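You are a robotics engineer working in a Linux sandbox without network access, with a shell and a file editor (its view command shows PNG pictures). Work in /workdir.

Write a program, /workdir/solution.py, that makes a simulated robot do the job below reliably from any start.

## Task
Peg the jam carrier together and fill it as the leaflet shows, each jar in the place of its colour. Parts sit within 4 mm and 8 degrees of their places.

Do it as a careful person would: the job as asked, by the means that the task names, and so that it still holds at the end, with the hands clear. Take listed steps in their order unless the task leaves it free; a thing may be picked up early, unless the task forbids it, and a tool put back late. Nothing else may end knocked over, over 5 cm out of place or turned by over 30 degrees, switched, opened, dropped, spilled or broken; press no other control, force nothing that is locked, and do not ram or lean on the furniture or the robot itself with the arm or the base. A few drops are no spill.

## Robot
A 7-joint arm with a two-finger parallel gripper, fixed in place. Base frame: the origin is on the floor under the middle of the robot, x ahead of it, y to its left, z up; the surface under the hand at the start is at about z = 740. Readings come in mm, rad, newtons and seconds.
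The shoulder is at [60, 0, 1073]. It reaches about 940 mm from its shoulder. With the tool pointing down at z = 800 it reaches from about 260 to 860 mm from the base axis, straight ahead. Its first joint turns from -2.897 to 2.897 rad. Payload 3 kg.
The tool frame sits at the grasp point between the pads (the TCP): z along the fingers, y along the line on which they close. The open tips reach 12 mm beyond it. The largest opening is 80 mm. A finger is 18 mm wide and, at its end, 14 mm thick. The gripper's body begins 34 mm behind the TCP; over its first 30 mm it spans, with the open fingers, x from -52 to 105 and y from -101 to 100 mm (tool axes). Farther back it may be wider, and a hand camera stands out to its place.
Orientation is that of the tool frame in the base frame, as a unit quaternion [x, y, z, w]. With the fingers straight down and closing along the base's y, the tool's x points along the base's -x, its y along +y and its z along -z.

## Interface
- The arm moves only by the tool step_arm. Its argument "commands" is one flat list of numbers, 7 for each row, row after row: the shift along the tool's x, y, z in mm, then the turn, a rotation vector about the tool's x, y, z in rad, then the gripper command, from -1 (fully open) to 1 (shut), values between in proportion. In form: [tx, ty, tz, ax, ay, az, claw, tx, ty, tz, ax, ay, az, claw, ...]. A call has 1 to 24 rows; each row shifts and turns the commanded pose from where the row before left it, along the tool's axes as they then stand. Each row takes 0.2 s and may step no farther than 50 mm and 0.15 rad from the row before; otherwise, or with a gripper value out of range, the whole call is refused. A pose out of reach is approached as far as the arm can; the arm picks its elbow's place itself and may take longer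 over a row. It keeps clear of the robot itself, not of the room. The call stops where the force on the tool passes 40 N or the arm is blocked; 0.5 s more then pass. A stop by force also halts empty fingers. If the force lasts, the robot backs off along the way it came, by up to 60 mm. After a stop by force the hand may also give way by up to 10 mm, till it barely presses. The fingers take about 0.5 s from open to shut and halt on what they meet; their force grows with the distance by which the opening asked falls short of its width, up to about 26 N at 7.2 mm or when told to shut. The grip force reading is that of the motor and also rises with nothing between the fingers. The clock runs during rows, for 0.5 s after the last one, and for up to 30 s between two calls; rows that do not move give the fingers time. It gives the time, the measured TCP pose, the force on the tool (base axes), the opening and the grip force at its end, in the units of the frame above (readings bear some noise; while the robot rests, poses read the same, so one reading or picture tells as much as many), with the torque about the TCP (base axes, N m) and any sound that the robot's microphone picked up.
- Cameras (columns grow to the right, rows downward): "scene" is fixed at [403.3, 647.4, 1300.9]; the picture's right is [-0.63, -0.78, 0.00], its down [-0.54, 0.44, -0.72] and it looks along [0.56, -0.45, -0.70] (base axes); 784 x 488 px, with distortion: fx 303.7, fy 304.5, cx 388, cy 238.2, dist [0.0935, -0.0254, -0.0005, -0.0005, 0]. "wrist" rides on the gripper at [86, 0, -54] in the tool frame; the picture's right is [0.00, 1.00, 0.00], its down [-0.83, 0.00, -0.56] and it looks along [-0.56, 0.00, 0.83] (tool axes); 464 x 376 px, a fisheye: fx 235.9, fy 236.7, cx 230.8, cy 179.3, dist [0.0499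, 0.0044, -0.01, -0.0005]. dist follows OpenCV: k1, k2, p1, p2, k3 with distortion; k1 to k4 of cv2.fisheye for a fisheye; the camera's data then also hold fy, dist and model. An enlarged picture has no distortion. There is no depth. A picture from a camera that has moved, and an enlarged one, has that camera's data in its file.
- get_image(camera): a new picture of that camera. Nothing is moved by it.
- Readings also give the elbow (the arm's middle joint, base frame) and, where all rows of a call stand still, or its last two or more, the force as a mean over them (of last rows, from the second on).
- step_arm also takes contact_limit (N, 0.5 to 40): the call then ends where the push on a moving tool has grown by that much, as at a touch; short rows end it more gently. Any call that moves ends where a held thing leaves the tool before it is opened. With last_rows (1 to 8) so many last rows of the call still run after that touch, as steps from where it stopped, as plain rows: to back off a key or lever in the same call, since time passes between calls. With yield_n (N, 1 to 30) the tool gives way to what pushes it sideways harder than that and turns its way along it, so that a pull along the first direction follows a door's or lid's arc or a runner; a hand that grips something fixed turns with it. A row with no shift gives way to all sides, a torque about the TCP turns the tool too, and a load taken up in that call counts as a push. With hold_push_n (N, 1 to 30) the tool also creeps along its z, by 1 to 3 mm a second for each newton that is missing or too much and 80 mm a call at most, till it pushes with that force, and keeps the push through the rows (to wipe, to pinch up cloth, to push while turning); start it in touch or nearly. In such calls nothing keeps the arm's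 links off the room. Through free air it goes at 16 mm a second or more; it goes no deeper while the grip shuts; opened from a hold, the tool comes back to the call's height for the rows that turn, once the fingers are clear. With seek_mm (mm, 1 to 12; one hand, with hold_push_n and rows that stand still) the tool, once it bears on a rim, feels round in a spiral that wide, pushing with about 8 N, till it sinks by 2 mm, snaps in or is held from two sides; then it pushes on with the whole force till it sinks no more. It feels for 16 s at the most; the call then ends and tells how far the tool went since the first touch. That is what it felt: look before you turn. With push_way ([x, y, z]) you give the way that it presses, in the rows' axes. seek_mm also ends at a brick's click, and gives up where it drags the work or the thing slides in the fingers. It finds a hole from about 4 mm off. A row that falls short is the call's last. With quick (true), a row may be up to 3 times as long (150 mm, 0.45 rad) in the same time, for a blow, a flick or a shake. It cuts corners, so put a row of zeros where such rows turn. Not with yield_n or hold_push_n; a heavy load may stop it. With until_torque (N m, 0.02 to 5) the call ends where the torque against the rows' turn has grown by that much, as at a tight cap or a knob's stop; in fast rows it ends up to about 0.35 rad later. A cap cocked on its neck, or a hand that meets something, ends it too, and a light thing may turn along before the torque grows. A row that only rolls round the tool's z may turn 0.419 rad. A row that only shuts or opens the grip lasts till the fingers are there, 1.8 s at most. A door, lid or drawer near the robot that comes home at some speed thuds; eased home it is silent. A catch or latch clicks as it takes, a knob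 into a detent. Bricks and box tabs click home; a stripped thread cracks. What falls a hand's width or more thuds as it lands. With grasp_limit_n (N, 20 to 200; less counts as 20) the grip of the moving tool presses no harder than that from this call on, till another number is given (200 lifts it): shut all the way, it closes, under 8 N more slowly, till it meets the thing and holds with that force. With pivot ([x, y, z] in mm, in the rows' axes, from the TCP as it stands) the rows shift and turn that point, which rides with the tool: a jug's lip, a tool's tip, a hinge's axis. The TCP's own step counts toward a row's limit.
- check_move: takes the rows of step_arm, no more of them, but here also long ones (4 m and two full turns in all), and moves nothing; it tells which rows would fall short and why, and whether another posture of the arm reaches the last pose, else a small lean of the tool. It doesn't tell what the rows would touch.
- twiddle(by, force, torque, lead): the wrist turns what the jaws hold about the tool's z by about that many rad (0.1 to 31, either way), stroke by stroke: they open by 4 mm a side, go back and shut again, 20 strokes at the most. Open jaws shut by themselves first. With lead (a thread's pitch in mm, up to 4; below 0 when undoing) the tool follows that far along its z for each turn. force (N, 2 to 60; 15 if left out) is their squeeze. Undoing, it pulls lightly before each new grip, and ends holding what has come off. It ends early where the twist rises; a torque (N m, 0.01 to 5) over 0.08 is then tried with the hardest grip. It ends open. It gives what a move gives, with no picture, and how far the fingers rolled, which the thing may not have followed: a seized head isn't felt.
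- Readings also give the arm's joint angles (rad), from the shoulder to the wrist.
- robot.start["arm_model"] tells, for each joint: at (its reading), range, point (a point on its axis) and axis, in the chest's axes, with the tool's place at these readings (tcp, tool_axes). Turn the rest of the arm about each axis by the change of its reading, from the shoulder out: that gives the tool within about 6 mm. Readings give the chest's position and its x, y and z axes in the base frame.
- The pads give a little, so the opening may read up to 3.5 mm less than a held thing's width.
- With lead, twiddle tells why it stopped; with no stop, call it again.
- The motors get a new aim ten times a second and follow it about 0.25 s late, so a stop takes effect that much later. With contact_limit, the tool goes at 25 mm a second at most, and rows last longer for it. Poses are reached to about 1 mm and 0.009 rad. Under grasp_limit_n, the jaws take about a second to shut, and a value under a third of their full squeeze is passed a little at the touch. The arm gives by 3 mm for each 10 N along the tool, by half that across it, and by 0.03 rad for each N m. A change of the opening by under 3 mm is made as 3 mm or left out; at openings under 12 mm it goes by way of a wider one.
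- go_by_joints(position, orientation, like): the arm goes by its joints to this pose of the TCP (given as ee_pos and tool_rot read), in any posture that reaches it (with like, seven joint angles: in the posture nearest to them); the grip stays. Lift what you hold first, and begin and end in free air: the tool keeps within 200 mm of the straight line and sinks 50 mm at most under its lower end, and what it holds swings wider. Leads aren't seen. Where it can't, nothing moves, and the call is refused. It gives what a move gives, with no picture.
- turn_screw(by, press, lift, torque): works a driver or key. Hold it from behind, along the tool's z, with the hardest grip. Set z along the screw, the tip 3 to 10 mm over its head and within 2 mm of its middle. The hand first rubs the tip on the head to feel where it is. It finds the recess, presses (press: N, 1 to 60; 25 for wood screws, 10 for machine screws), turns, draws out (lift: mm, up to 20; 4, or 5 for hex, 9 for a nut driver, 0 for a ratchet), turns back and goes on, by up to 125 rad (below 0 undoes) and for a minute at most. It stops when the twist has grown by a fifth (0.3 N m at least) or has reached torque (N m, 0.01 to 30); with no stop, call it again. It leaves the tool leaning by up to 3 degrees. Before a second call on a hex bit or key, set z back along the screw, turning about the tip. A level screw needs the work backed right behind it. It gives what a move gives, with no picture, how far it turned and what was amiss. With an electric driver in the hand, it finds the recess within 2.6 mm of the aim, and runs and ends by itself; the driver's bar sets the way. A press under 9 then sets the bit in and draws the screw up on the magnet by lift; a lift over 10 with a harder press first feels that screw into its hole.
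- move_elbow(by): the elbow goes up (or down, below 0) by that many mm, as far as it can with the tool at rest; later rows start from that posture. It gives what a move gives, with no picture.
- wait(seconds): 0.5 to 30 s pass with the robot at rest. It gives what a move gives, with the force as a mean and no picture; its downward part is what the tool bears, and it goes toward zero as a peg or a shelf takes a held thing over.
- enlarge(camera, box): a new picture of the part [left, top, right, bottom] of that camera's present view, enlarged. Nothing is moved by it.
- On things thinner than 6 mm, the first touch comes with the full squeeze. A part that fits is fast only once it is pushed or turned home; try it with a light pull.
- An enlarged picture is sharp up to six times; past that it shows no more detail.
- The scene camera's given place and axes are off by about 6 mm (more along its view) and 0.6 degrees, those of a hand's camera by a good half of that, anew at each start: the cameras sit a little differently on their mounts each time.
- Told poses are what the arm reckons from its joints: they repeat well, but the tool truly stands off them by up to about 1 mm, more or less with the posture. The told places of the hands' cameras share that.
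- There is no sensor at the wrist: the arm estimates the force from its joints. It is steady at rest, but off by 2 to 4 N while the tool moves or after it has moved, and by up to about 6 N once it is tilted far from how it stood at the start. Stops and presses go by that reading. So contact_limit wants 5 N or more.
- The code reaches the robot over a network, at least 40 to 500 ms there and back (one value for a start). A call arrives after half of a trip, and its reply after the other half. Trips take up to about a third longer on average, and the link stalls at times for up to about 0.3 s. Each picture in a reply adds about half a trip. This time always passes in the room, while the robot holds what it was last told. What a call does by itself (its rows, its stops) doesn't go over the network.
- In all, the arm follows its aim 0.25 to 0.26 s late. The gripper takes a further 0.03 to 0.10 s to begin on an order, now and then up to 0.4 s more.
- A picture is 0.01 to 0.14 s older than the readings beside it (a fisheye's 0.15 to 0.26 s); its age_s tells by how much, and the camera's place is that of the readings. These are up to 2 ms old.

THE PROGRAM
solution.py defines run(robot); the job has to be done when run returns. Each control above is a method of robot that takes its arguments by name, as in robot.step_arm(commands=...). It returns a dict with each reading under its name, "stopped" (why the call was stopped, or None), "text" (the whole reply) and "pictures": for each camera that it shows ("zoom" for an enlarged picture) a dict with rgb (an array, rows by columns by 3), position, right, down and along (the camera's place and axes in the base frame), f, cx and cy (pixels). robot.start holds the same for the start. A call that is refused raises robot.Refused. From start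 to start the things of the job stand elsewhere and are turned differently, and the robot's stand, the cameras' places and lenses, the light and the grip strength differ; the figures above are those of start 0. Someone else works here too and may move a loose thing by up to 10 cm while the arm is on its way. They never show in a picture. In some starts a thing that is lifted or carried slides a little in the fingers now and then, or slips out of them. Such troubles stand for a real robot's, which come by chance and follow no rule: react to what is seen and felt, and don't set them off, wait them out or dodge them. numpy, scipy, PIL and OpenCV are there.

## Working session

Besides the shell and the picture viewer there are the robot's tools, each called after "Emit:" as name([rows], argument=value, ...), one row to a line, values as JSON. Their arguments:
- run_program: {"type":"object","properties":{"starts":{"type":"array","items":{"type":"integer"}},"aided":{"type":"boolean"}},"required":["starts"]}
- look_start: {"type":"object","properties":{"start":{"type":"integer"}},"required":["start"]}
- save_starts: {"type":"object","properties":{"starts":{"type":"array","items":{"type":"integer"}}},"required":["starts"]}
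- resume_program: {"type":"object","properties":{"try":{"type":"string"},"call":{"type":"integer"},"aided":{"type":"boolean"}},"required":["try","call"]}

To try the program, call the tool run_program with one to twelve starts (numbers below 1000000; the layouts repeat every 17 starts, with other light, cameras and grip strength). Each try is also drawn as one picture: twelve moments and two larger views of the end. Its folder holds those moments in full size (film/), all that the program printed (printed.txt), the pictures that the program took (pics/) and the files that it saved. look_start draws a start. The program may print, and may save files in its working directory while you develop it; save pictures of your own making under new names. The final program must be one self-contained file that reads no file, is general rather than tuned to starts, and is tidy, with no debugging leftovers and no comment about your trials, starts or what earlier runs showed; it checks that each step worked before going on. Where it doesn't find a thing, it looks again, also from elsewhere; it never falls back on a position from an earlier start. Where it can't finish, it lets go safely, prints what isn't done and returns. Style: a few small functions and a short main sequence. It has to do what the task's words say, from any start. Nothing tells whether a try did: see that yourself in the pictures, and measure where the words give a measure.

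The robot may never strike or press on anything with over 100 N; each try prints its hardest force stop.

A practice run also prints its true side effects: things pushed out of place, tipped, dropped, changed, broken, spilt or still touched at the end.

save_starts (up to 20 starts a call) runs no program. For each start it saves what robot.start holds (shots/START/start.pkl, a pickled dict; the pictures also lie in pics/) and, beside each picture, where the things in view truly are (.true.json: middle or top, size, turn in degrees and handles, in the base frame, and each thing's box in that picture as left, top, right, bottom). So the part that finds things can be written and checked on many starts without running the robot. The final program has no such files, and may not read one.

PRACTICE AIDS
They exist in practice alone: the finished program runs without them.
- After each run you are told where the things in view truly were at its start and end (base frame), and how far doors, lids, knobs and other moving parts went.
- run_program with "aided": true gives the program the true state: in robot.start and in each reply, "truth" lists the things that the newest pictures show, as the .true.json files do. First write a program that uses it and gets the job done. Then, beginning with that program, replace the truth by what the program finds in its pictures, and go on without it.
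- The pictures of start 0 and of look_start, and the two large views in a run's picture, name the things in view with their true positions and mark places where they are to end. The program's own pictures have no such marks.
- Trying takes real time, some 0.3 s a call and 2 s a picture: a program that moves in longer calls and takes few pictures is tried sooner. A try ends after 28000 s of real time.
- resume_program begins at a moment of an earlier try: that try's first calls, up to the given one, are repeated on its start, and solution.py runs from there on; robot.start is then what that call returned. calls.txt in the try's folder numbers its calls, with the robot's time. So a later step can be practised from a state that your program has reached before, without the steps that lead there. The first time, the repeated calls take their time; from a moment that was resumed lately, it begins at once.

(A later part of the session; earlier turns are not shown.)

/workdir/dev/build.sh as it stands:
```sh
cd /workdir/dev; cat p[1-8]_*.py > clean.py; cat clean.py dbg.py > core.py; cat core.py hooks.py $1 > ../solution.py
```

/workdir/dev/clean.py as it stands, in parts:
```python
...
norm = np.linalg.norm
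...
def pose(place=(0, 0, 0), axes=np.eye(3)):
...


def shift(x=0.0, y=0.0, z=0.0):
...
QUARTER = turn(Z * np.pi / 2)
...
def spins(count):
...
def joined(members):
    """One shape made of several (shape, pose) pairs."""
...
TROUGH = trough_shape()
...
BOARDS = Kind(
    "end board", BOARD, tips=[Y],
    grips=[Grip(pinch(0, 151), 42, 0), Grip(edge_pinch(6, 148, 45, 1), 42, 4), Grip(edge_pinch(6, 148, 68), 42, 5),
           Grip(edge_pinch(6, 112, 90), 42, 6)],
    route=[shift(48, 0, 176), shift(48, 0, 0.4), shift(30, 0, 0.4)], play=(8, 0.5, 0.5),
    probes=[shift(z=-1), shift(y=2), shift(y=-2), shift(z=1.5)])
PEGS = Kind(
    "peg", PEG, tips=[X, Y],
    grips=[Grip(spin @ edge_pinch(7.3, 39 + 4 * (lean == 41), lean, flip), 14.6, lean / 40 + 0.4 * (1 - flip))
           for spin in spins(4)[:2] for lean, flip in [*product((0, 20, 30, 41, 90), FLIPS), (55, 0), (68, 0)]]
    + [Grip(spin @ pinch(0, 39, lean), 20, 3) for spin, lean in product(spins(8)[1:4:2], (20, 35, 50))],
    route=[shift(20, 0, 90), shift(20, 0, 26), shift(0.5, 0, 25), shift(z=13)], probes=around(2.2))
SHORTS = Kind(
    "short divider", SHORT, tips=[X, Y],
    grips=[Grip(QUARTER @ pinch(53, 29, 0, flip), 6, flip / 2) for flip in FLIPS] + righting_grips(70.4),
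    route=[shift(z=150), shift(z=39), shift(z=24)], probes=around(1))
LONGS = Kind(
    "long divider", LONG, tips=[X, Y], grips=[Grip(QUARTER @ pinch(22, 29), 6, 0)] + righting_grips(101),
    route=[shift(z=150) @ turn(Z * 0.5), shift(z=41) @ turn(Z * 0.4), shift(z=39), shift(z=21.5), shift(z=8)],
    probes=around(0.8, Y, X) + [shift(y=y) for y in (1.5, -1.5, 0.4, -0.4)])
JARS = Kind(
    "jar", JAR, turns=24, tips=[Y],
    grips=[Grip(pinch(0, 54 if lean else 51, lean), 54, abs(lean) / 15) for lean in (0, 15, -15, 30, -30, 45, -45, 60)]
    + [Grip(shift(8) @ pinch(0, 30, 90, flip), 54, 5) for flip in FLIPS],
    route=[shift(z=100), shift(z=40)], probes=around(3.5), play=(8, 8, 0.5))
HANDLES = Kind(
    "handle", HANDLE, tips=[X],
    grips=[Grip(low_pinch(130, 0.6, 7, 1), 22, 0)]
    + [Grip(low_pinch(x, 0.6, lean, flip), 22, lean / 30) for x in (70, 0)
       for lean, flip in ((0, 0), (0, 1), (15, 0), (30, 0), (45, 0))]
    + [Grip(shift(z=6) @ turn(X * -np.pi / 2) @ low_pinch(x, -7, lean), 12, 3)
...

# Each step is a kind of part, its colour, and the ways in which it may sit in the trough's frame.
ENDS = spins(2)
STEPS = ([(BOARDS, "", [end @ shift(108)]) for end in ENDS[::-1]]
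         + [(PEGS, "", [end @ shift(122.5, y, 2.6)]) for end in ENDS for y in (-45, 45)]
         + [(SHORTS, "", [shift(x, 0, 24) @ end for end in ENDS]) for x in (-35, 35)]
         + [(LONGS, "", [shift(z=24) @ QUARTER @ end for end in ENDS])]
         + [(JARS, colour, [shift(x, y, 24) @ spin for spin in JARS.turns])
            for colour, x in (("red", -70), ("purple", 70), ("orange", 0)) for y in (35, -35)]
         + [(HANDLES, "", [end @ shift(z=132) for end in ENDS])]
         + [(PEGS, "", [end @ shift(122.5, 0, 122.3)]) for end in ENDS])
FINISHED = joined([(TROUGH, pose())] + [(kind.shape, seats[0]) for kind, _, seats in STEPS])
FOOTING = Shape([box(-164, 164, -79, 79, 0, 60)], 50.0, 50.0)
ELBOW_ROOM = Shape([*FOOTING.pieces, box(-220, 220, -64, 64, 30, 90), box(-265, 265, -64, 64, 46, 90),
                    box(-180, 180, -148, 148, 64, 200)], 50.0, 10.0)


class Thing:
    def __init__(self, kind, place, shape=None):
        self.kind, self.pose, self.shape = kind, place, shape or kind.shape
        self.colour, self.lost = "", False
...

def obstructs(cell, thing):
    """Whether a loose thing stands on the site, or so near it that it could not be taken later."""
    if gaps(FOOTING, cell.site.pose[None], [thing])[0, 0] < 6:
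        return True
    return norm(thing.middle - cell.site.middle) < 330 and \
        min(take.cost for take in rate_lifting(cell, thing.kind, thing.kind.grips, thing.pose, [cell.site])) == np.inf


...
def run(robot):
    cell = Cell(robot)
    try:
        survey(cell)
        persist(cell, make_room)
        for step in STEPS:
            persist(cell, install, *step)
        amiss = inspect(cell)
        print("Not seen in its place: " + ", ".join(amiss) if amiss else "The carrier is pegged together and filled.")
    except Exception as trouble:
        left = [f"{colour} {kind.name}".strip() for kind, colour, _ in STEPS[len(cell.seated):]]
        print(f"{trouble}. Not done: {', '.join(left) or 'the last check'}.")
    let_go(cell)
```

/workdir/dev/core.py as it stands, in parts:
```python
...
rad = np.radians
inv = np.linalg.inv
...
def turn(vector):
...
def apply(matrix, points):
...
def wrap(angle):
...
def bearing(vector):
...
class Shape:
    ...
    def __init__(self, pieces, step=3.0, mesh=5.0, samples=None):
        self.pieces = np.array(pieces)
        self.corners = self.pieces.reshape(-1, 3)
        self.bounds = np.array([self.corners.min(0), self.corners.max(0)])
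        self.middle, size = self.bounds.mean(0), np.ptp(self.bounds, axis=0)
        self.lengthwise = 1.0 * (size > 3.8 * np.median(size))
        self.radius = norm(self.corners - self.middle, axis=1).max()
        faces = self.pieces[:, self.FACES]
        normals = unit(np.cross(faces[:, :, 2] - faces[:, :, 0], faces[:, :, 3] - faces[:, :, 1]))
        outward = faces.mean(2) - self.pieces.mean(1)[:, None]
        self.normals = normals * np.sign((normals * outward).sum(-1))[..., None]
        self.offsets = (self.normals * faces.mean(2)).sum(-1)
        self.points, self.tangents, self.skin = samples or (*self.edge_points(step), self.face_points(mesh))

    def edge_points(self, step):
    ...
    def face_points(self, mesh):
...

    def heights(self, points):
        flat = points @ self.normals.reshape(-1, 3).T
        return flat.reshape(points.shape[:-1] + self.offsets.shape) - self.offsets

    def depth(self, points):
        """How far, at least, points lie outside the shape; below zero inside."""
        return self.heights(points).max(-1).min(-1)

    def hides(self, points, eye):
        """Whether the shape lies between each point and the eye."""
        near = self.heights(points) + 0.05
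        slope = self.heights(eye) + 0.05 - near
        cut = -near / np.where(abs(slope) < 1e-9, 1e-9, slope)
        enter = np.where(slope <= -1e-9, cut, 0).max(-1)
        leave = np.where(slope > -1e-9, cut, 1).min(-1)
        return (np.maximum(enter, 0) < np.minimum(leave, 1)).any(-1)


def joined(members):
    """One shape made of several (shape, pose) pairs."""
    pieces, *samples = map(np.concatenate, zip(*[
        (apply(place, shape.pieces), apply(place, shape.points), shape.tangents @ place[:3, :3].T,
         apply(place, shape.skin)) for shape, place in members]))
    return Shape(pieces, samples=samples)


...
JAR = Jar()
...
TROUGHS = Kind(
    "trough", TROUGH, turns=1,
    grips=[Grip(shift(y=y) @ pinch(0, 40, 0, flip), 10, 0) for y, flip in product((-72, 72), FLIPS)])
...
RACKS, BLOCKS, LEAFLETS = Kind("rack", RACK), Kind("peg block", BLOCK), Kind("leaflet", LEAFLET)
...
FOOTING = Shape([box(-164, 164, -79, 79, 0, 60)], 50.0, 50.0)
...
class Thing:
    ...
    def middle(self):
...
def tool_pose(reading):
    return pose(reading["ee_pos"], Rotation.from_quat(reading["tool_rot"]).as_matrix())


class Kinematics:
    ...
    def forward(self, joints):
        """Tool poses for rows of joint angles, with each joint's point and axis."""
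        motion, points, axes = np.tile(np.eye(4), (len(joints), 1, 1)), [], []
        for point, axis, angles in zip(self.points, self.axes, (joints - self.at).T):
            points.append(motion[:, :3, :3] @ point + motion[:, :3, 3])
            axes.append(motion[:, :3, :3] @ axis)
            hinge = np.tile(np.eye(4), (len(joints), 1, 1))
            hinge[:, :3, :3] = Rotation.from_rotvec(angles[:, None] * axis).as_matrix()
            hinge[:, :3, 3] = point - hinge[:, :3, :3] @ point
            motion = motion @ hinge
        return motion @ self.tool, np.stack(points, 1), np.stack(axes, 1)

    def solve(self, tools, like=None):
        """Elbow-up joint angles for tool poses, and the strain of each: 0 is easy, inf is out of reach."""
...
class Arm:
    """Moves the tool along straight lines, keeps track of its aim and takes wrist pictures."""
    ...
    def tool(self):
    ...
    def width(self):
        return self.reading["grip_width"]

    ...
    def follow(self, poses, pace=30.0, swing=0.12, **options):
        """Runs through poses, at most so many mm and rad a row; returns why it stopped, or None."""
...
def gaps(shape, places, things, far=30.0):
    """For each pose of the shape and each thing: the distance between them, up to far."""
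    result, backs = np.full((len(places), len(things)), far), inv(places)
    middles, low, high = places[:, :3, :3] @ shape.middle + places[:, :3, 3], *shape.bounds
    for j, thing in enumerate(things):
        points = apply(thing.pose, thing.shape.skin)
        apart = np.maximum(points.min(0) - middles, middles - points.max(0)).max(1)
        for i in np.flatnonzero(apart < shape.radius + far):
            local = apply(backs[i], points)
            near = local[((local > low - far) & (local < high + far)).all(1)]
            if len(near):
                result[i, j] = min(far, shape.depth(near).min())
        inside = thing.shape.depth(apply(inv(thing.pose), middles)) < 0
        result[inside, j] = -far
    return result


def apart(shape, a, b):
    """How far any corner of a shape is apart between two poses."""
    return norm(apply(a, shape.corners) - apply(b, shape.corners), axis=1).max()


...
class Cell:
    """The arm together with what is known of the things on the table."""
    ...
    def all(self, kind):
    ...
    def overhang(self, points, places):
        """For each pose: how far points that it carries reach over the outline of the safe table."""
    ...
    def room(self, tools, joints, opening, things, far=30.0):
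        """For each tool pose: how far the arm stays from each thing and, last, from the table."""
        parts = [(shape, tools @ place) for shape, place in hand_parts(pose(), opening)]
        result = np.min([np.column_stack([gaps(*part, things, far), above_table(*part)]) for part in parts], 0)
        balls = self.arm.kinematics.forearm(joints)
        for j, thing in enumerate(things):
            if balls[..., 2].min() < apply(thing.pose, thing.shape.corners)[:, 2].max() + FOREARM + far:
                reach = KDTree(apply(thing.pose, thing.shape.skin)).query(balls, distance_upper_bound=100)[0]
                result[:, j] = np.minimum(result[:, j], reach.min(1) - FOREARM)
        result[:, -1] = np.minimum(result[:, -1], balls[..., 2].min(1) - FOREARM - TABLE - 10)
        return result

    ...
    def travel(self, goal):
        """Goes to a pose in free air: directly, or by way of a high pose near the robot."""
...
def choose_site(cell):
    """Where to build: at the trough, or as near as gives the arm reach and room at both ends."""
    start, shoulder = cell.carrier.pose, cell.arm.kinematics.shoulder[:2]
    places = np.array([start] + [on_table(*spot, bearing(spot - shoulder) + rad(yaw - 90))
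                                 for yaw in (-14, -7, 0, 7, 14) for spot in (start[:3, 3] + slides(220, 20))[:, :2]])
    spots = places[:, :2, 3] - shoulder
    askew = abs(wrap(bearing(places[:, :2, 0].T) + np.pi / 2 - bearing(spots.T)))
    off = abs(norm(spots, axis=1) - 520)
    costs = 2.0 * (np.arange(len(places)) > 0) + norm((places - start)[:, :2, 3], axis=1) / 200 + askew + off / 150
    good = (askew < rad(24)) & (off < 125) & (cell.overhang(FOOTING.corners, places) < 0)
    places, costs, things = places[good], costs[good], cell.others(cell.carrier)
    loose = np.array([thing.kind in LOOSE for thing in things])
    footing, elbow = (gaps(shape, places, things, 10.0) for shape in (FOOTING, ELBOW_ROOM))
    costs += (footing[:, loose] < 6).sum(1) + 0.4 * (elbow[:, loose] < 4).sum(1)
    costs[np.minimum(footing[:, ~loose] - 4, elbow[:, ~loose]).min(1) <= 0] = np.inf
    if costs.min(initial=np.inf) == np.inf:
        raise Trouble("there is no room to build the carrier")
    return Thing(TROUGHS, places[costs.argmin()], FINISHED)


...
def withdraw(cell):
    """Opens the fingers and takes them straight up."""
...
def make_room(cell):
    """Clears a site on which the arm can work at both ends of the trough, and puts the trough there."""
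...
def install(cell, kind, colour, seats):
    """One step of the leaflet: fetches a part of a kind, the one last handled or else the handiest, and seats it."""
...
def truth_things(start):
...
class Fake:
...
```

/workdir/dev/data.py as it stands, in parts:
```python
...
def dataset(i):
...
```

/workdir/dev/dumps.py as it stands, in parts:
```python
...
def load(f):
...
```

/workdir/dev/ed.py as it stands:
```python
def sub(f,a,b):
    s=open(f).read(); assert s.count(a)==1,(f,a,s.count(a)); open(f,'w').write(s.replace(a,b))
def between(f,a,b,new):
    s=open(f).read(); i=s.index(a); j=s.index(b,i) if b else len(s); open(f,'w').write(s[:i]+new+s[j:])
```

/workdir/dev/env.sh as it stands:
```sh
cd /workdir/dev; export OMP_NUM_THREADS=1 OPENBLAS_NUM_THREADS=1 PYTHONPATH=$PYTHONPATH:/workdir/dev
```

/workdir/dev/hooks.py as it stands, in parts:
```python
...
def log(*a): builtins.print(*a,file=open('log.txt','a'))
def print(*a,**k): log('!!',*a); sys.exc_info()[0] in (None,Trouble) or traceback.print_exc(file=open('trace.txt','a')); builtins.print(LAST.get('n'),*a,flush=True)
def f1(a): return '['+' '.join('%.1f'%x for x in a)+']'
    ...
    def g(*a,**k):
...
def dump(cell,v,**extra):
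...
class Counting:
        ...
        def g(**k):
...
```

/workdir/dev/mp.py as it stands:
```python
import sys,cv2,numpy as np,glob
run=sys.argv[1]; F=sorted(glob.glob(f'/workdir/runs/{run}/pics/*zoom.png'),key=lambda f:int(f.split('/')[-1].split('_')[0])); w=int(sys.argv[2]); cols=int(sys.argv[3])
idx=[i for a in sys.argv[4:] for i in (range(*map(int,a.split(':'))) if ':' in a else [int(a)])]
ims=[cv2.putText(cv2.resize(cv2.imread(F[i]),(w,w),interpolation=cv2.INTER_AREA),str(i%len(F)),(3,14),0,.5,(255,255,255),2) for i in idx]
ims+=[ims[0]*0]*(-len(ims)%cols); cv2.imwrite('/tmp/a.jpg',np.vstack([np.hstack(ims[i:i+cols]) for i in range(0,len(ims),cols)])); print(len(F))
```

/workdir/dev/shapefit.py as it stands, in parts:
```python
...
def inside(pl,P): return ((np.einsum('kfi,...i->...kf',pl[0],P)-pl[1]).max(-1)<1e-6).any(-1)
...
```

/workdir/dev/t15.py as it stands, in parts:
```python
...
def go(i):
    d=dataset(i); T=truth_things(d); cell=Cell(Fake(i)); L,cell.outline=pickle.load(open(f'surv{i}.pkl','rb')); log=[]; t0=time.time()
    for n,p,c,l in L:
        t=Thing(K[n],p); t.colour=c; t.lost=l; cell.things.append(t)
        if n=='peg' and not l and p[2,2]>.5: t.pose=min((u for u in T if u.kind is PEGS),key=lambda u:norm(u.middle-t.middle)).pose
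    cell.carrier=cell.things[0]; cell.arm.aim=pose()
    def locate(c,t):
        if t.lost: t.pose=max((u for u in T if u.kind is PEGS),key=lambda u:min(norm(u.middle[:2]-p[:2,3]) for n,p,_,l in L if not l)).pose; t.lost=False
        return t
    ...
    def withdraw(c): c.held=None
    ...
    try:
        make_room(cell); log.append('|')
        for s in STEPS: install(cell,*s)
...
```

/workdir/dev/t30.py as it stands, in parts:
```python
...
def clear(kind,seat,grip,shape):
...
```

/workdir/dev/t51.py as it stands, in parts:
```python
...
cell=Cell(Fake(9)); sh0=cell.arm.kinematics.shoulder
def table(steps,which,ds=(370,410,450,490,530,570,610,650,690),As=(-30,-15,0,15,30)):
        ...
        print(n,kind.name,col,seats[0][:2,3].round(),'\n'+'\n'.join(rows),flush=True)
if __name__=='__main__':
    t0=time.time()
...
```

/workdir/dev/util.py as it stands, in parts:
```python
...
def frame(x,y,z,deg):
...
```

```bash
cd /workdir/dev; . ./env.sh; cat > /tmp/e.py <<'E'
from ed import *
between('p1_geom.py','# Each step is a kind of part','FOOTING = ','''ENDS = spins(2)


def leaflet_steps(rows=(-35, 35)):
    """Each step is a kind of part, its colour, and the ways in which it may sit in the trough's frame."""
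    return ([(BOARDS, "", [end @ shift(108)]) for end in ENDS[::-1]]
            + [(PEGS, "", [end @ shift(122.5, y, 2.6)]) for end in ENDS for y in (-45, 45)]
            + [(SHORTS, "", [shift(x, 0, 24) @ end for end in ENDS]) for x in (-35, 35)]
            + [(LONGS, "", [shift(z=24) @ QUARTER @ end for end in ENDS])]
            + [(JARS, colour, [shift(x, y, 24) @ spin for spin in JARS.turns])
               for colour, x in (("red", -70), ("purple", 70), ("orange", 0)) for y in rows]
            + [(HANDLES, "", [end @ shift(z=132) for end in ENDS])]
            + [(PEGS, "", [end @ shift(122.5, 0, 122.3)]) for end in ENDS])


STEPS = leaflet_steps()
FINISHED = joined([(TROUGH, pose())] + [(kind.shape, seats[0]) for kind, _, seats in STEPS])
''')
sub('p8_main.py','''        for step in STEPS:
''','''        for step in leaflet_steps(jar_rows(cell)):
''')
sub('p6_plan.py','''def obstructs(''','''def jar_rows(cell):
    """The order of the two rows of jars in which the hand still reaches the last place of each colour."""
    return (35, -35) if norm((cell.site.middle - cell.arm.kinematics.shoulder)[:2]) > 570 else (-35, 35)


def obstructs(''')
E
python3 /tmp/e.py; sh build.sh; python3 lint.py; cp clean.py ../solution.py
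sed -i 's/^if __name__.*/if 0:/' t51.py; timeout 400 python3 -c "
from t51 import *
t0=time.time(); table(STEPS,[0,1,2,3,4,5,6,7,8,15,16,17],(370,440,520,600,670),(-30,0,30)); print(time.time()-t0)"; head -3 ../runs/043_start65/calls.txt; cat ../runs/043_start65/printed.txt | head -3
```

```text
unused ['run']
edges {'eye'}
1839 lines 0
0 end board  [-108.    0.] 
  a-30  0.0/3  0.0/3  0.0/2  0.0/1  0.0/1
  a +0  0.1/3  0.0/3  0.0/3  0.0/3  0.0/2
  a+30  0.5/3  0.1/3  0.0/3  0.0/3  0.0/3
1 end board  [108.   0.] 
  a-30  0.6/4  0.3/4  0.4/4  0.4/4  0.5/4
  a +0  0.1/4  0.0/4  0.0/4  0.0/4  0.0/3
  a+30  0.0/4  0.0/4  0.0/3  0.0/1  0.0/1
2 peg  [122. -45.] 
  a-30  2.8/4  2.1/8  1.9/8  1.8/8  1.8/8
  a +0  1.8/8  1.8/8  1.8/8  1.8/8  1.8/8
  a+30  1.8/8  1.8/8  1.8/8  1.8/6  1.8/4
3 peg  [122.  45.] 
  a-30  1.9/8  1.9/8  1.8/8  1.8/8  1.8/8
  a +0  1.8/8  1.8/8  1.8/8  1.8/8  1.8/7
  a+30  1.8/8  1.8/8  1.8/7  1.8/4      -
4 peg  [-122.   45.] 
  a-30  2.1/5  2.1/5  2.1/4  2.1/2      -
  a +0  2.2/5  2.1/5  2.1/5  2.1/5  2.1/4
  a+30  2.3/5  2.2/5  2.2/5  2.2/6  1.9/6
5 peg  [-122.  -45.] 
  a-30  2.1/8  2.1/6  2.1/5  2.1/3  2.1/2
  a +0  2.2/5  2.2/5  2.1/5  2.1/5  2.1/5
  a+30  3.2/3  2.4/5  2.2/5  2.2/5  2.2/6
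6 short divider  [-35.   0.] 
  a-30  1.2/2  0.9/2  0.9/2  0.9/2  0.9/2
  a +0  1.4/2  0.9/2  0.9/2  0.9/2  0.9/2
  a+30  1.9/1  2.0/1  2.0/1      -      -
7 short divider  [35.  0.] 
  a-30  0.9/1  0.9/2  0.9/2  0.9/2  0.9/2
  a +0  0.9/2  0.9/2  0.9/2  0.9/2  0.9/2
  a+30  0.9/2  0.9/2  0.9/2  0.9/2  0.9/2
8 long divider  [0. 0.] 
  a-30  1.5/1  1.4/1  1.4/1  1.4/1  1.4/1
  a +0  1.5/1  1.4/1  1.4/1  1.4/1  1.4/1
  a+30  1.5/1  1.4/1  1.4/1  1.4/1  1.4/1
15 handle  [0. 0.] 
  a-30  1.2/1  0.8/1  0.7/1  0.7/1  0.7/1
  a +0  0.7/1  0.7/1  0.7/1  0.7/1  0.8/1
  a+30  0.7/1  0.7/1      -  1.2/1  0.9/1
16 peg  [122.   0.] 
  a-30  1.6/12  1.2/12  1.1/12  1.1/12  1.1/12
  a +0  1.2/12  1.1/12  1.1/12  1.1/12  1.1/12
  a+30  1.1/12  1.1/12  1.1/10  1.1/8  1.1/2
17 peg  [-122.    0.] 
  a-30  1.5/7  1.5/7  1.5/6  1.5/4  1.5/1
  a +0  1.6/8  1.5/8  1.4/8  1.3/8  1.3/8
  a+30  1.6/8  1.2/9  1.1/9  1.1/9  1.1/10
49.89271140098572
1 2.7 s go_by_joints
2 4.0 s wait
3 4.3 s enlarge
the arm stopped: stopped in row 3: the held thing left the tool; the commanded pose is now the measured one; trying again
the fingers missed the peg; trying again
the arm stopped: stopped in row 3: the held thing left the tool; the commanded pose is now the measured one; trying again
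```

View /workdir/runs/043_start65/film.png

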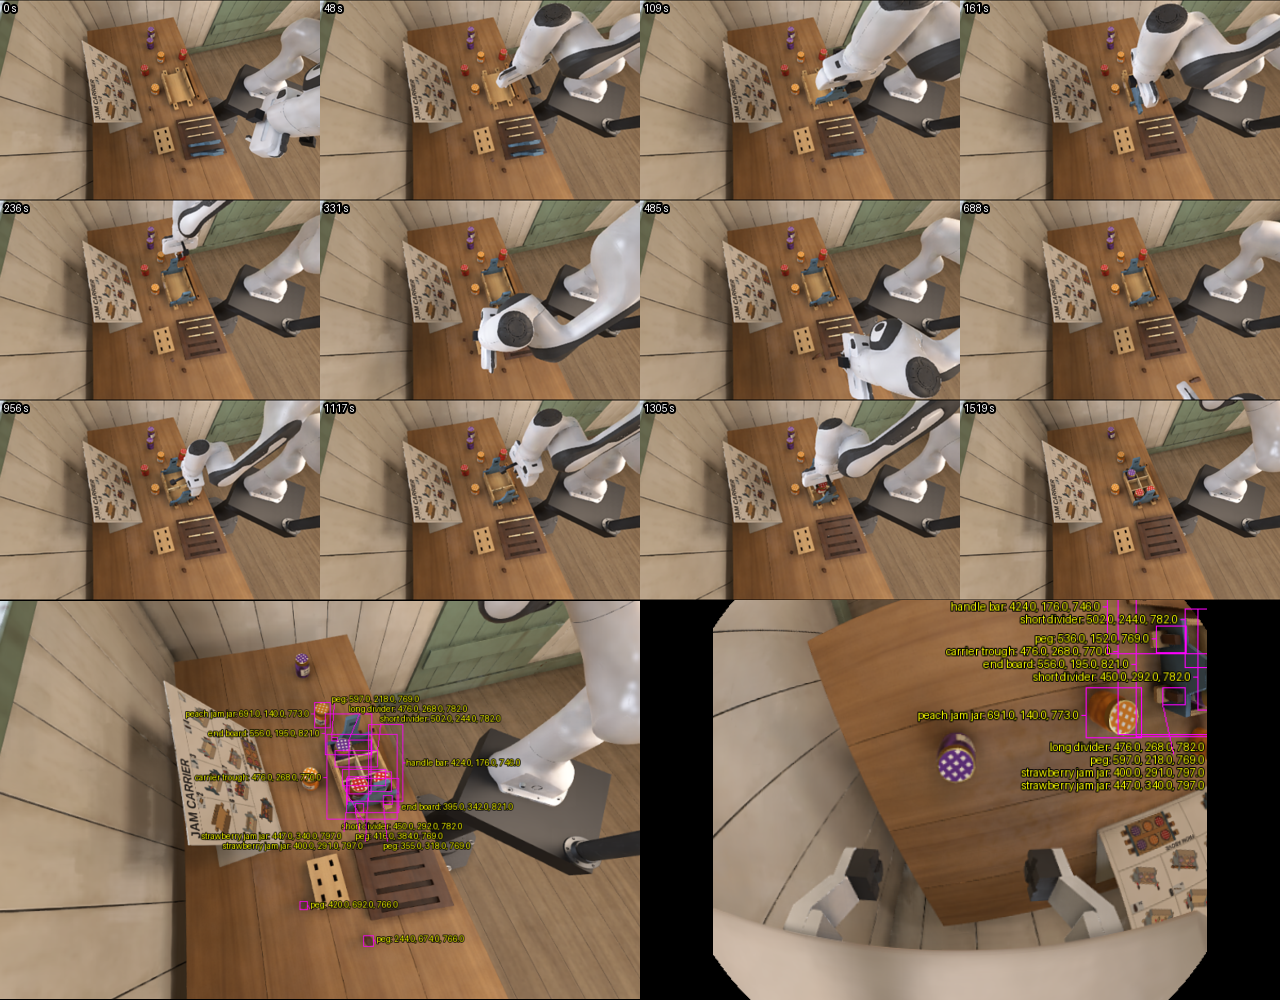

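```bash
cd /workdir/dev; . ./env.sh; timeout 300 python3 -c "
from t51 import *
table(STEPS,[6,15],(380,420,460,500,540,580,620,660),(12,17,22,27))"; awk '/enlarge/{n++; printf "%d:%d@%d ", n-1,$1,$2}' ../runs/043_start65/calls.txt | cut -c1-2600; python3 mp.py 043_start65 200 8 50:98
```

```text
6 short divider  [-35.   0.] 
  a+12  1.4/2  1.1/2  0.9/2  0.9/2  0.9/2  0.9/2  0.9/2  0.9/2
  a+17  1.4/2  1.3/2  1.1/2  1.1/2  1.1/2  1.1/2  1.1/2  1.1/2
  a+22  1.6/2  1.5/2  1.3/2  1.3/2  1.3/2  1.3/2  1.3/2  1.3/2
  a+27  1.8/1  1.8/1  1.8/1  1.8/1  1.9/1  1.9/1  1.9/1  1.9/1
15 handle  [0. 0.] 
  a+12  0.7/1  0.7/1  0.7/1  0.7/1  0.7/1  0.7/1      -      -
  a+17  0.7/1  0.7/1  0.7/1  0.7/1  0.7/1      -      -      -
  a+22  0.7/1  0.7/1  0.7/1  0.7/1      -      -  1.4/1  1.2/1
  a+27  0.7/1  0.7/1  0.7/1  0.8/1      -  1.4/1  1.2/1  1.0/1
0:3@4 1:6@7 2:9@11 3:12@15 4:15@19 5:18@38 6:21@43 7:24@49 8:27@54 9:30@84 10:32@86 11:33@86 12:37@91 13:46@106 14:51@119 15:54@122 16:57@126 17:62@132 18:65@140 19:67@142 20:68@143 21:72@147 22:82@164 23:87@176 24:90@179 25:93@184 26:98@190 27:101@200 28:103@203 29:104@203 30:109@213 31:119@234 32:123@241 33:126@244 34:129@248 35:132@251 36:137@257 37:142@269 38:144@272 39:145@272 40:149@278 41:159@298 42:163@305 43:166@308 44:169@311 45:172@315 46:175@318 47:180@324 48:185@334 49:187@336 50:188@337 51:193@345 52:204@368 53:208@375 54:211@378 55:214@382 56:217@386 57:222@392 58:227@400 59:229@403 60:230@403 61:235@410 62:248@432 63:249@432 64:252@437 65:255@440 66:258@445 67:261@453 68:263@485 69:264@485 70:269@494 71:277@507 72:280@512 73:283@516 74:286@519 75:289@522 76:291@554 77:292@554 78:297@563 79:308@581 80:318@596 81:320@614 82:321@615 83:327@624 84:337@643 85:346@656 86:348@659 87:349@659 88:353@668 89:365@691 90:366@691 91:369@699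 92:372@702 93:375@706 94:378@715 95:380@736 96:381@736 97:387@745 98:399@765 99:408@779 100:410@782 101:411@782 102:415@790 103:425@810 104:429@817 105:432@820 106:435@824 107:438@827 108:443@833 109:447@837 110:453@847 111:456@850 112:459@853 113:464@859 114:468@865 115:470@868 116:471@868 117:475@874 118:487@894 119:488@894 120:491@900 121:494@903 122:497@908 123:500@911 124:502@914 125:503@914 126:507@923 127:517@940 128:521@949 129:524@953 130:527@956 131:530@959 132:533@963 133:536@966 134:540@972 135:544@977 136:548@982 137:552@987 138:555@991 139:558@994 140:561@997 141:564@1001 142:567@1008 143:569@1010 144:575@1030 145:584@1045 146:587@1051 147:590@1055 148:593@1059 149:595@1061 150:596@1062 151:600@1067 152:611@1089 153:615@1098 154:618@1101 155:621@1105 156:624@1109 157:629@1115 158:633@1121 159:635@1124 160:636@1124 161:640@1134 162:650@1151 163:654@1161 164:657@1164 165:660@1168 166:665@1174 167:669@1180 168:671@1182 169:672@1183 170:677@1191 171:687@1207 172:691@1216 173:694@1219 174:697@1223 175:700@1227 176:703@1231 177:706@1234 178:709@1237 179:713@1242 180:716@1245 181:719@1248 182:724@1255 183:728@1262 184:730@1269 185:731@1269 186:735@1279 187:745@1303 188:749@1310 189:752@1313 190:755@1319 191:760@1326 192:764@1332 193:766@1340 194:767@1340 195:771@1350 196:782@1372 197:786@1379 198:789@1385 199:792@1388 200:797@1395 201:802@1406 202:804@1413 203:805@1413 204:809@1419 205:819@1438 206:823@1445 207:826@1451 208:831@1458 209:836@1466 210:839@1474 211:843@1486 212:846@1492 213:850@1497 214:853@1501 215:856@1508 
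216
```

View /tmp/a.jpg

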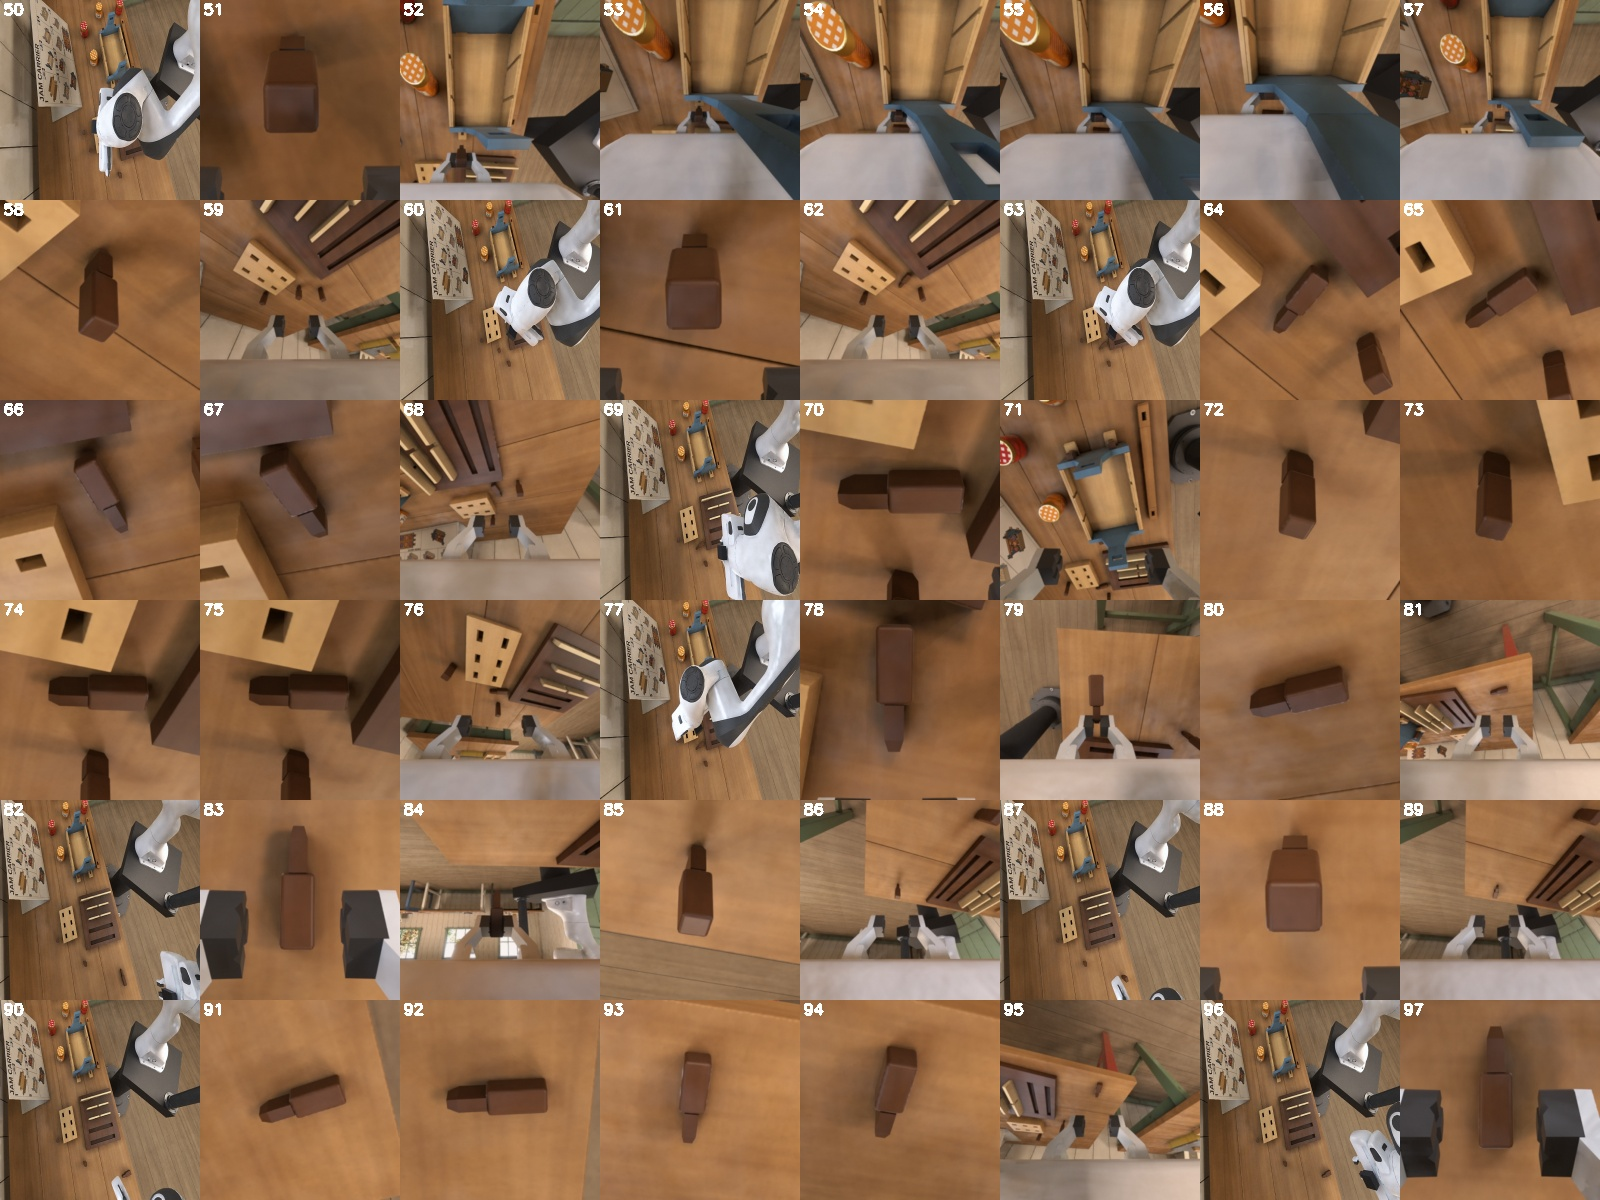

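```bash
cd /workdir/dev; . ./env.sh; cat > /tmp/e.py <<'E'
from ed import *
sub('p6_plan.py','''    off = abs(norm(spots, axis=1) - 520)
    costs = 2.0 * (np.arange(len(places)) > 0) + norm((places - start)[:, :2, 3], axis=1) / 200 + askew + off / 150
    good = (askew < rad(24)) & (off < 125) & (cell.overhang(FOOTING.corners, places) < 0)
''','''    out = norm(spots, axis=1) - 510
    costs = 2.0 * (np.arange(len(places)) > 0) + norm((places - start)[:, :2, 3], axis=1) / 200 + askew + abs(out) / 150
    good = (askew < rad(19 - np.maximum(0, out) / 8)) & (out > -115) & (cell.overhang(FOOTING.corners, places) < 0)
''')
E
python3 /tmp/e.py; sh build.sh; python3 lint.py; cp clean.py ../solution.py; grep -n "class Fake" -A12 dbg.py data.py
cat > kin.py <<'E'
# kinematic mock: real planning and travel, no pictures
import core
from data import *
np.set_printoptions(precision=2,suppress=True,linewidth=150)
K={k.name:k for k in (TROUGHS,BOARDS,JARS,HANDLES,RACKS,BLOCKS,LEAFLETS,SHORTS,LONGS,PEGS)}
def put(self,tool,joints=None):
    j=self.kinematics.solve([tool],self.joints)[0][0] if joints is None else joints; self.aim=tool
    self.reading={'ee_pos':tool[:3,3],'tool_rot':Rotation.from_matrix(tool[:3,:3]).as_quat(),'joint angles':j,'grip_width':self.opening or self.w}
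Arm.w=14; Arm.follow=lambda self,poses,*a,**k:put(self,poses[-1]); Arm.swing=lambda self,g,j:put(self,g,j)
Arm.picture=lambda *a:None; Arm.overview=lambda *a:None
LOG=[]
def make(i):
    d=dataset(i); T=truth_things(d); cell=Cell(Fake(i)); L,cell.outline=pickle.load(open(f'surv{i}.pkl','rb'))
    for n,p,c,l in L:
        t=Thing(K[n],p); t.colour=c; t.lost=l; cell.things.append(t)
        if n=='peg' and not l and p[2,2]>.5: t.pose=min((u for u in T if u.kind is PEGS),key=lambda u:norm(u.middle-t.middle)).pose
    cell.carrier=cell.things[0]
    def refind(c,t): t.pose=max((u for u in T if u.kind is PEGS),key=lambda u:min(norm(u.middle[:2]-p[:2,3]) for n,p,_,l in L if not l)).pose; t.lost=False; return t
    core.refind=refind; return cell
core.confirm=lambda *a:True; core.lid_colour=lambda c,j,v:j.colour; core.fit=lambda s,p,*a:(p,1); core.watch_hand=lambda *a:1; core.watch=lambda *a:None
def _grasp(c,t,g):
    c.arm.w=g.width; LOG.append('%s%d'%(t.kind.name[:2],[*(x is g for x in t.kind.grips),True].index(True))); _G(c,t,g)
_G=core.grasp; core.grasp=_grasp
def _put(c,p): LOG[-1]+='>'; _P(c,p)
_P=core.put_down; core.put_down=_put
def _ins(c,seat): c.travel(c.carrier.pose@seat@c.held.kind.route[0]@c.grip); c.arm.follow([c.carrier.pose@seat@c.grip])
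core.insert=_ins; core.release=lambda c,s,g:withdraw(c)
def go(i,n=99):
    cell=make(i); t0=time.time(); LOG.clear()
    try:
        make_room(cell); s=cell.site.pose; v=s[:2,3]-cell.arm.kinematics.shoulder[:2]; LOG.append('| d%d a%d |'%(norm(v),np.degrees(wrap(bearing(s[:2,0])+np.pi/2-bearing(v)))))
        for s in leaflet_steps(jar_rows(cell))[:n]: install(cell,*s)
    except Trouble as t: LOG.append('FAIL '+str(t)); cell.tb=sys.exc_info()[2]
    print(i,*LOG,round(time.time()-t0),flush=True); return cell
if __name__=='__main__':
    for i in map(int,sys.argv[2:]): go(i,int(sys.argv[1]))
E
timeout 500 python3 kin.py 0 $(seq 0 16); timeout 60 python3 kin.py 6 7
```

```text
unused ['run']
edges {'eye'}
1839 lines 0
dbg.py:24:class Fake:
dbg.py-25-    def __init__(s,i): s.start=pickle.load(open(f'/workdir/shots/{i}/start.pkl','rb'))
0 pe13> | d532 a-11 | 36
1 ja0> tr1> | d650 a0 | 18
2 ja0> tr2> | d569 a0 | 14
3 ja0> tr3> | d619 a0 | 16
4 tr3> | d567 a-6 | 5
5 ja0> ha0> tr1> | d544 a13 | 42
6 ja0> ha0> tr0> | d568 a6 | 43
7 ha0> | d537 a1 | 19
8 pe13> ha9> tr1> | d502 a13 | 53
9 | d478 a9 | 5
10 tr2> | d534 a6 | 7
11 tr3> | d567 a-6 | 6
12 | d471 a-6 | 5
13 tr3> | d642 a0 | 6
14 | d510 a11 | 5
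15 | d497 a4 | 5
16 ha0> tr1> | d517 a-6 | 21
```

```bash
cd /workdir/dev; . ./env.sh; cat > /tmp/e.py <<'E'
from ed import *
sub('p6_plan.py','(out > -115)','(abs(out) < 115)')
E
python3 /tmp/e.py; sh build.sh; cp clean.py ../solution.py; cat > /tmp/t.py <<'E'
from kin import *
import cProfile,pstats
_T=Cell.travel
def travel(c,goal):
    try: _T(c,goal)
    except Trouble:
        pickle.dump(([(t.kind.name,t.pose,t.shape) for t in c.things],goal,c.arm.aim,c.arm.joints,c.arm.width),open('/tmp/nw.pkl','wb')); print('goal',goal,[f.name for f in traceback.extract_stack()][-4:]); raise
Cell.travel=travel
pr=cProfile.Profile(); pr.enable(); go(7,6); pr.disable(); pstats.Stats(pr).sort_stats('tottime').print_stats(12)
E
PYTHONPATH=. timeout 400 python3 /tmp/t.py 2>&1 | cut -c1-150
```

```text
Traceback (most recent call last):
  File "/tmp/t.py", line 1, in <module>
    from kin import *
  File "/workdir/dev/kin.py", line 2, in <module>
    import core
  File "/workdir/dev/core.py", line 11, in <module>
    import cv2
ModuleNotFoundError: No module named 'cv2'
```

```bash
cd /workdir/dev; . ./env.sh; cp /tmp/t.py t52.py; timeout 400 python3 t52.py 2>&1 | cut -c1-150; ps aux --sort=-%cpu | head -4 | cut -c1-150
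```

```text
7 ha0> | d537 a1 | en0 en0 ja0> pe2 ja0> pe3 pe2 pe2 83
         16344746 function calls (16342290 primitive calls) in 82.897 seconds

   Ordered by: internal time
   List reduced from 395 to 12 due to restriction <12>

   ncalls  tottime  percall  cumtime  percall filename:lineno(function)
  1260855   40.663    0.000   40.663    0.000 {method 'reduce' of 'numpy.ufunc' objects}
   496464    8.259    0.000    8.341    0.000 /workdir/dev/core.py:52(apply)
    10961    6.943    0.001   55.277    0.005 /workdir/dev/core.py:768(gaps)
    11182    2.477    0.000    3.512    0.000 /workdir/dev/core.py:626(forward)
   207908    1.648    0.000    1.803    0.000 /workdir/dev/core.py:155(heights)
      299    0.948    0.003    4.915    0.016 /workdir/dev/core.py:638(solve)
     3621    0.291    0.000   69.955    0.019 /workdir/dev/core.py:825(room)


USER       PID %CPU %MEM    VSZ   RSS TTY      STAT START   TIME COMMAND
root         1  0.3  0.3  67612 14836 ?        S<Ll Dec29   6:40 /process_api --firecracker-init --addr 0.0.0.0:2024 --max-ws-buffer-size 32768 --bloc
root     12811  0.3  0.0      0     0 ?        I    Dec30   0:36 [kdamond.0]
```

```bash
cd /workdir/dev; . ./env.sh; cp core.py core_old.py; grep -n "normals\b\|\.offsets\|heights(" p?_*.py | grep -v "^p2_" ; cat > /tmp/e.py <<'E'
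from ed import *
sub('p1_geom.py','''        self.normals = normals * np.sign((normals * outward).sum(-1))[..., None]
        self.offsets = (self.normals * faces.mean(2)).sum(-1)
        self.points, self.tangents, self.skin = samples or (*self.edge_points(step), self.face_points(mesh))
''','''        normals *= np.sign((normals * outward).sum(-1))[..., None]
        self.normals, self.offsets = normals.transpose(1, 0, 2).reshape(-1, 3), (normals * faces.mean(2)).sum(-1).T
        self.points, self.tangents, self.skin = samples or (*self.edge_points(step), self.face_points(mesh))
        self.tree = KDTree(self.skin)
''')
between('p1_geom.py','    def heights(self, points):','def joined(','''    def heights(self, points):
        """How far points lie outside the faces' planes, by face, piece and point."""
        flat = np.reshape(points, (-1, 3))
        return (self.normals @ flat.T).reshape(*self.offsets.shape, len(flat)) - self.offsets[..., None]

    def depth(self, points):
        """How far, at least, points lie outside the shape; below zero inside."""
        return self.heights(points).max(0).min(0).reshape(np.shape(points)[:-1])

    def hides(self, points, eye):
        """Whether the shape lies between each point and the eye."""
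        near = self.heights(points) + 0.05
        slope = self.heights(eye) + 0.05 - near
        cut = -near / np.where(abs(slope) < 1e-9, 1e-9, slope)
        enter = np.where(slope <= -1e-9, cut, 0).max(0)
        leave = np.where(slope > -1e-9, cut, 1).min(0)
        return (np.maximum(enter, 0) < np.minimum(leave, 1)).any(0)


''')
between('p4_cell.py','    result, backs = np.full','def apart(','''    result, (low, high) = np.full((len(places), len(things)), far), shape.bounds[..., None]
    for j, thing in enumerate(things):
        seen = inv(thing.pose) @ places
        middles, backs = seen[:, :3, :3] @ shape.middle + seen[:, :3, 3], inv(seen)
        outside = np.maximum(thing.shape.bounds[0] - middles, middles - thing.shape.bounds[1]).max(1)
        for i in np.flatnonzero(outside < shape.radius + far):
            local = backs[i, :3, :3] @ thing.shape.skin.T + backs[i, :3, 3:]
            near = local[:, ((local > low - far) & (local < high + far)).all(0)]
            result[i, j] = shape.depth(near.T).min(initial=far)
        result[thing.shape.depth(middles) < 0, j] = -far
    return result


''')
sub('p4_cell.py','reach = KDTree(apply(thing.pose, thing.shape.skin)).query(balls, distance_upper_bound=100)[0]','reach = thing.shape.tree.query(apply(inv(thing.pose), balls), distance_upper_bound=100)[0]')
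E
python3 /tmp/e.py; sh build.sh; python3 lint.py; cat > /tmp/c.py <<'E'
import time,numpy as np,core,core_old
from scipy.spatial.transform import Rotation
r=np.random.default_rng(0); P=np.array([core.pose(r.normal(0,120,3)+(0,0,100),Rotation.random(random_state=k).as_matrix()) for k in range(300)])
for m in (core_old,core):
    T=[m.Thing(m.TROUGHS,m.turn((0,0,.4)),m.FINISHED),m.Thing(m.JARS,m.shift(100,200,0))]
    t=time.time(); g=[m.gaps(s,P,T) for s in (m.HAND,m.FINGER,m.PEG)]; t1=time.time()
    h=[m.FINISHED.hides(m.FINISHED.points,np.array([300.,200,400])) for _ in range(3)]
    print(t1-t,time.time()-t1,[x.sum() for x in g],h[0].sum(),len(m.FINISHED.points),len(m.FINISHED.skin),m.JAR.depth(np.array([1.,2,3])))
E
cp /tmp/c.py t53.py; python3 t53.py
```

```text
p1_geom.py:121:        normals = unit(np.cross(faces[:, :, 2] - faces[:, :, 0], faces[:, :, 3] - faces[:, :, 1]))
p1_geom.py:123:        self.normals = normals * np.sign((normals * outward).sum(-1))[..., None]
p1_geom.py:124:        self.offsets = (self.normals * faces.mean(2)).sum(-1)
p1_geom.py:155:    def heights(self, points):
p1_geom.py:156:        flat = points @ self.normals.reshape(-1, 3).T
p1_geom.py:157:        return flat.reshape(points.shape[:-1] + self.offsets.shape) - self.offsets
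p1_geom.py:161:        return self.heights(points).max(-1).min(-1)
p1_geom.py:165:        near = self.heights(points) + 0.05
p1_geom.py:166:        slope = self.heights(eye) + 0.05 - near
unused ['run']
edges {'eye'}
1839 lines 0
0.9801194667816162 0.49942636489868164 [np.float64(9182.217796620342), np.float64(14504.995287586364), np.float64(14510.436004840461)] 5850 8108 22270 -2.9999999999999987
0.12263798713684082 0.26784515380859375 [np.float64(9182.217796620342), np.float64(14510.653367614816), np.float64(14513.95260826433)] 5850 8108 22270 -2.9999999999999987
```

```bash
cd /workdir/dev; . ./env.sh; cat >> hooks.py <<'E'
_TR=Cell.travel
def _travel(c,goal):
    try: _TR(c,goal)
    except Trouble as t:
        if 'clear way' in str(t):
            log('  NOWAY',f1(goal[:3,3]),f1(goal[:3,2]),[f.name for f in traceback.extract_stack()][-5:-1])
            pickle.dump(([(t.kind.name,t.pose,t.shape.pieces,t.lost,t is c.held) for t in c.things],goal,c.arm.aim,c.arm.joints,c.arm.width,c.grip),open('noway%d.pkl'%NC[0],'wb'))
        raise
Cell.travel=_travel
E
sh build.sh
```

```text
(no output)
```

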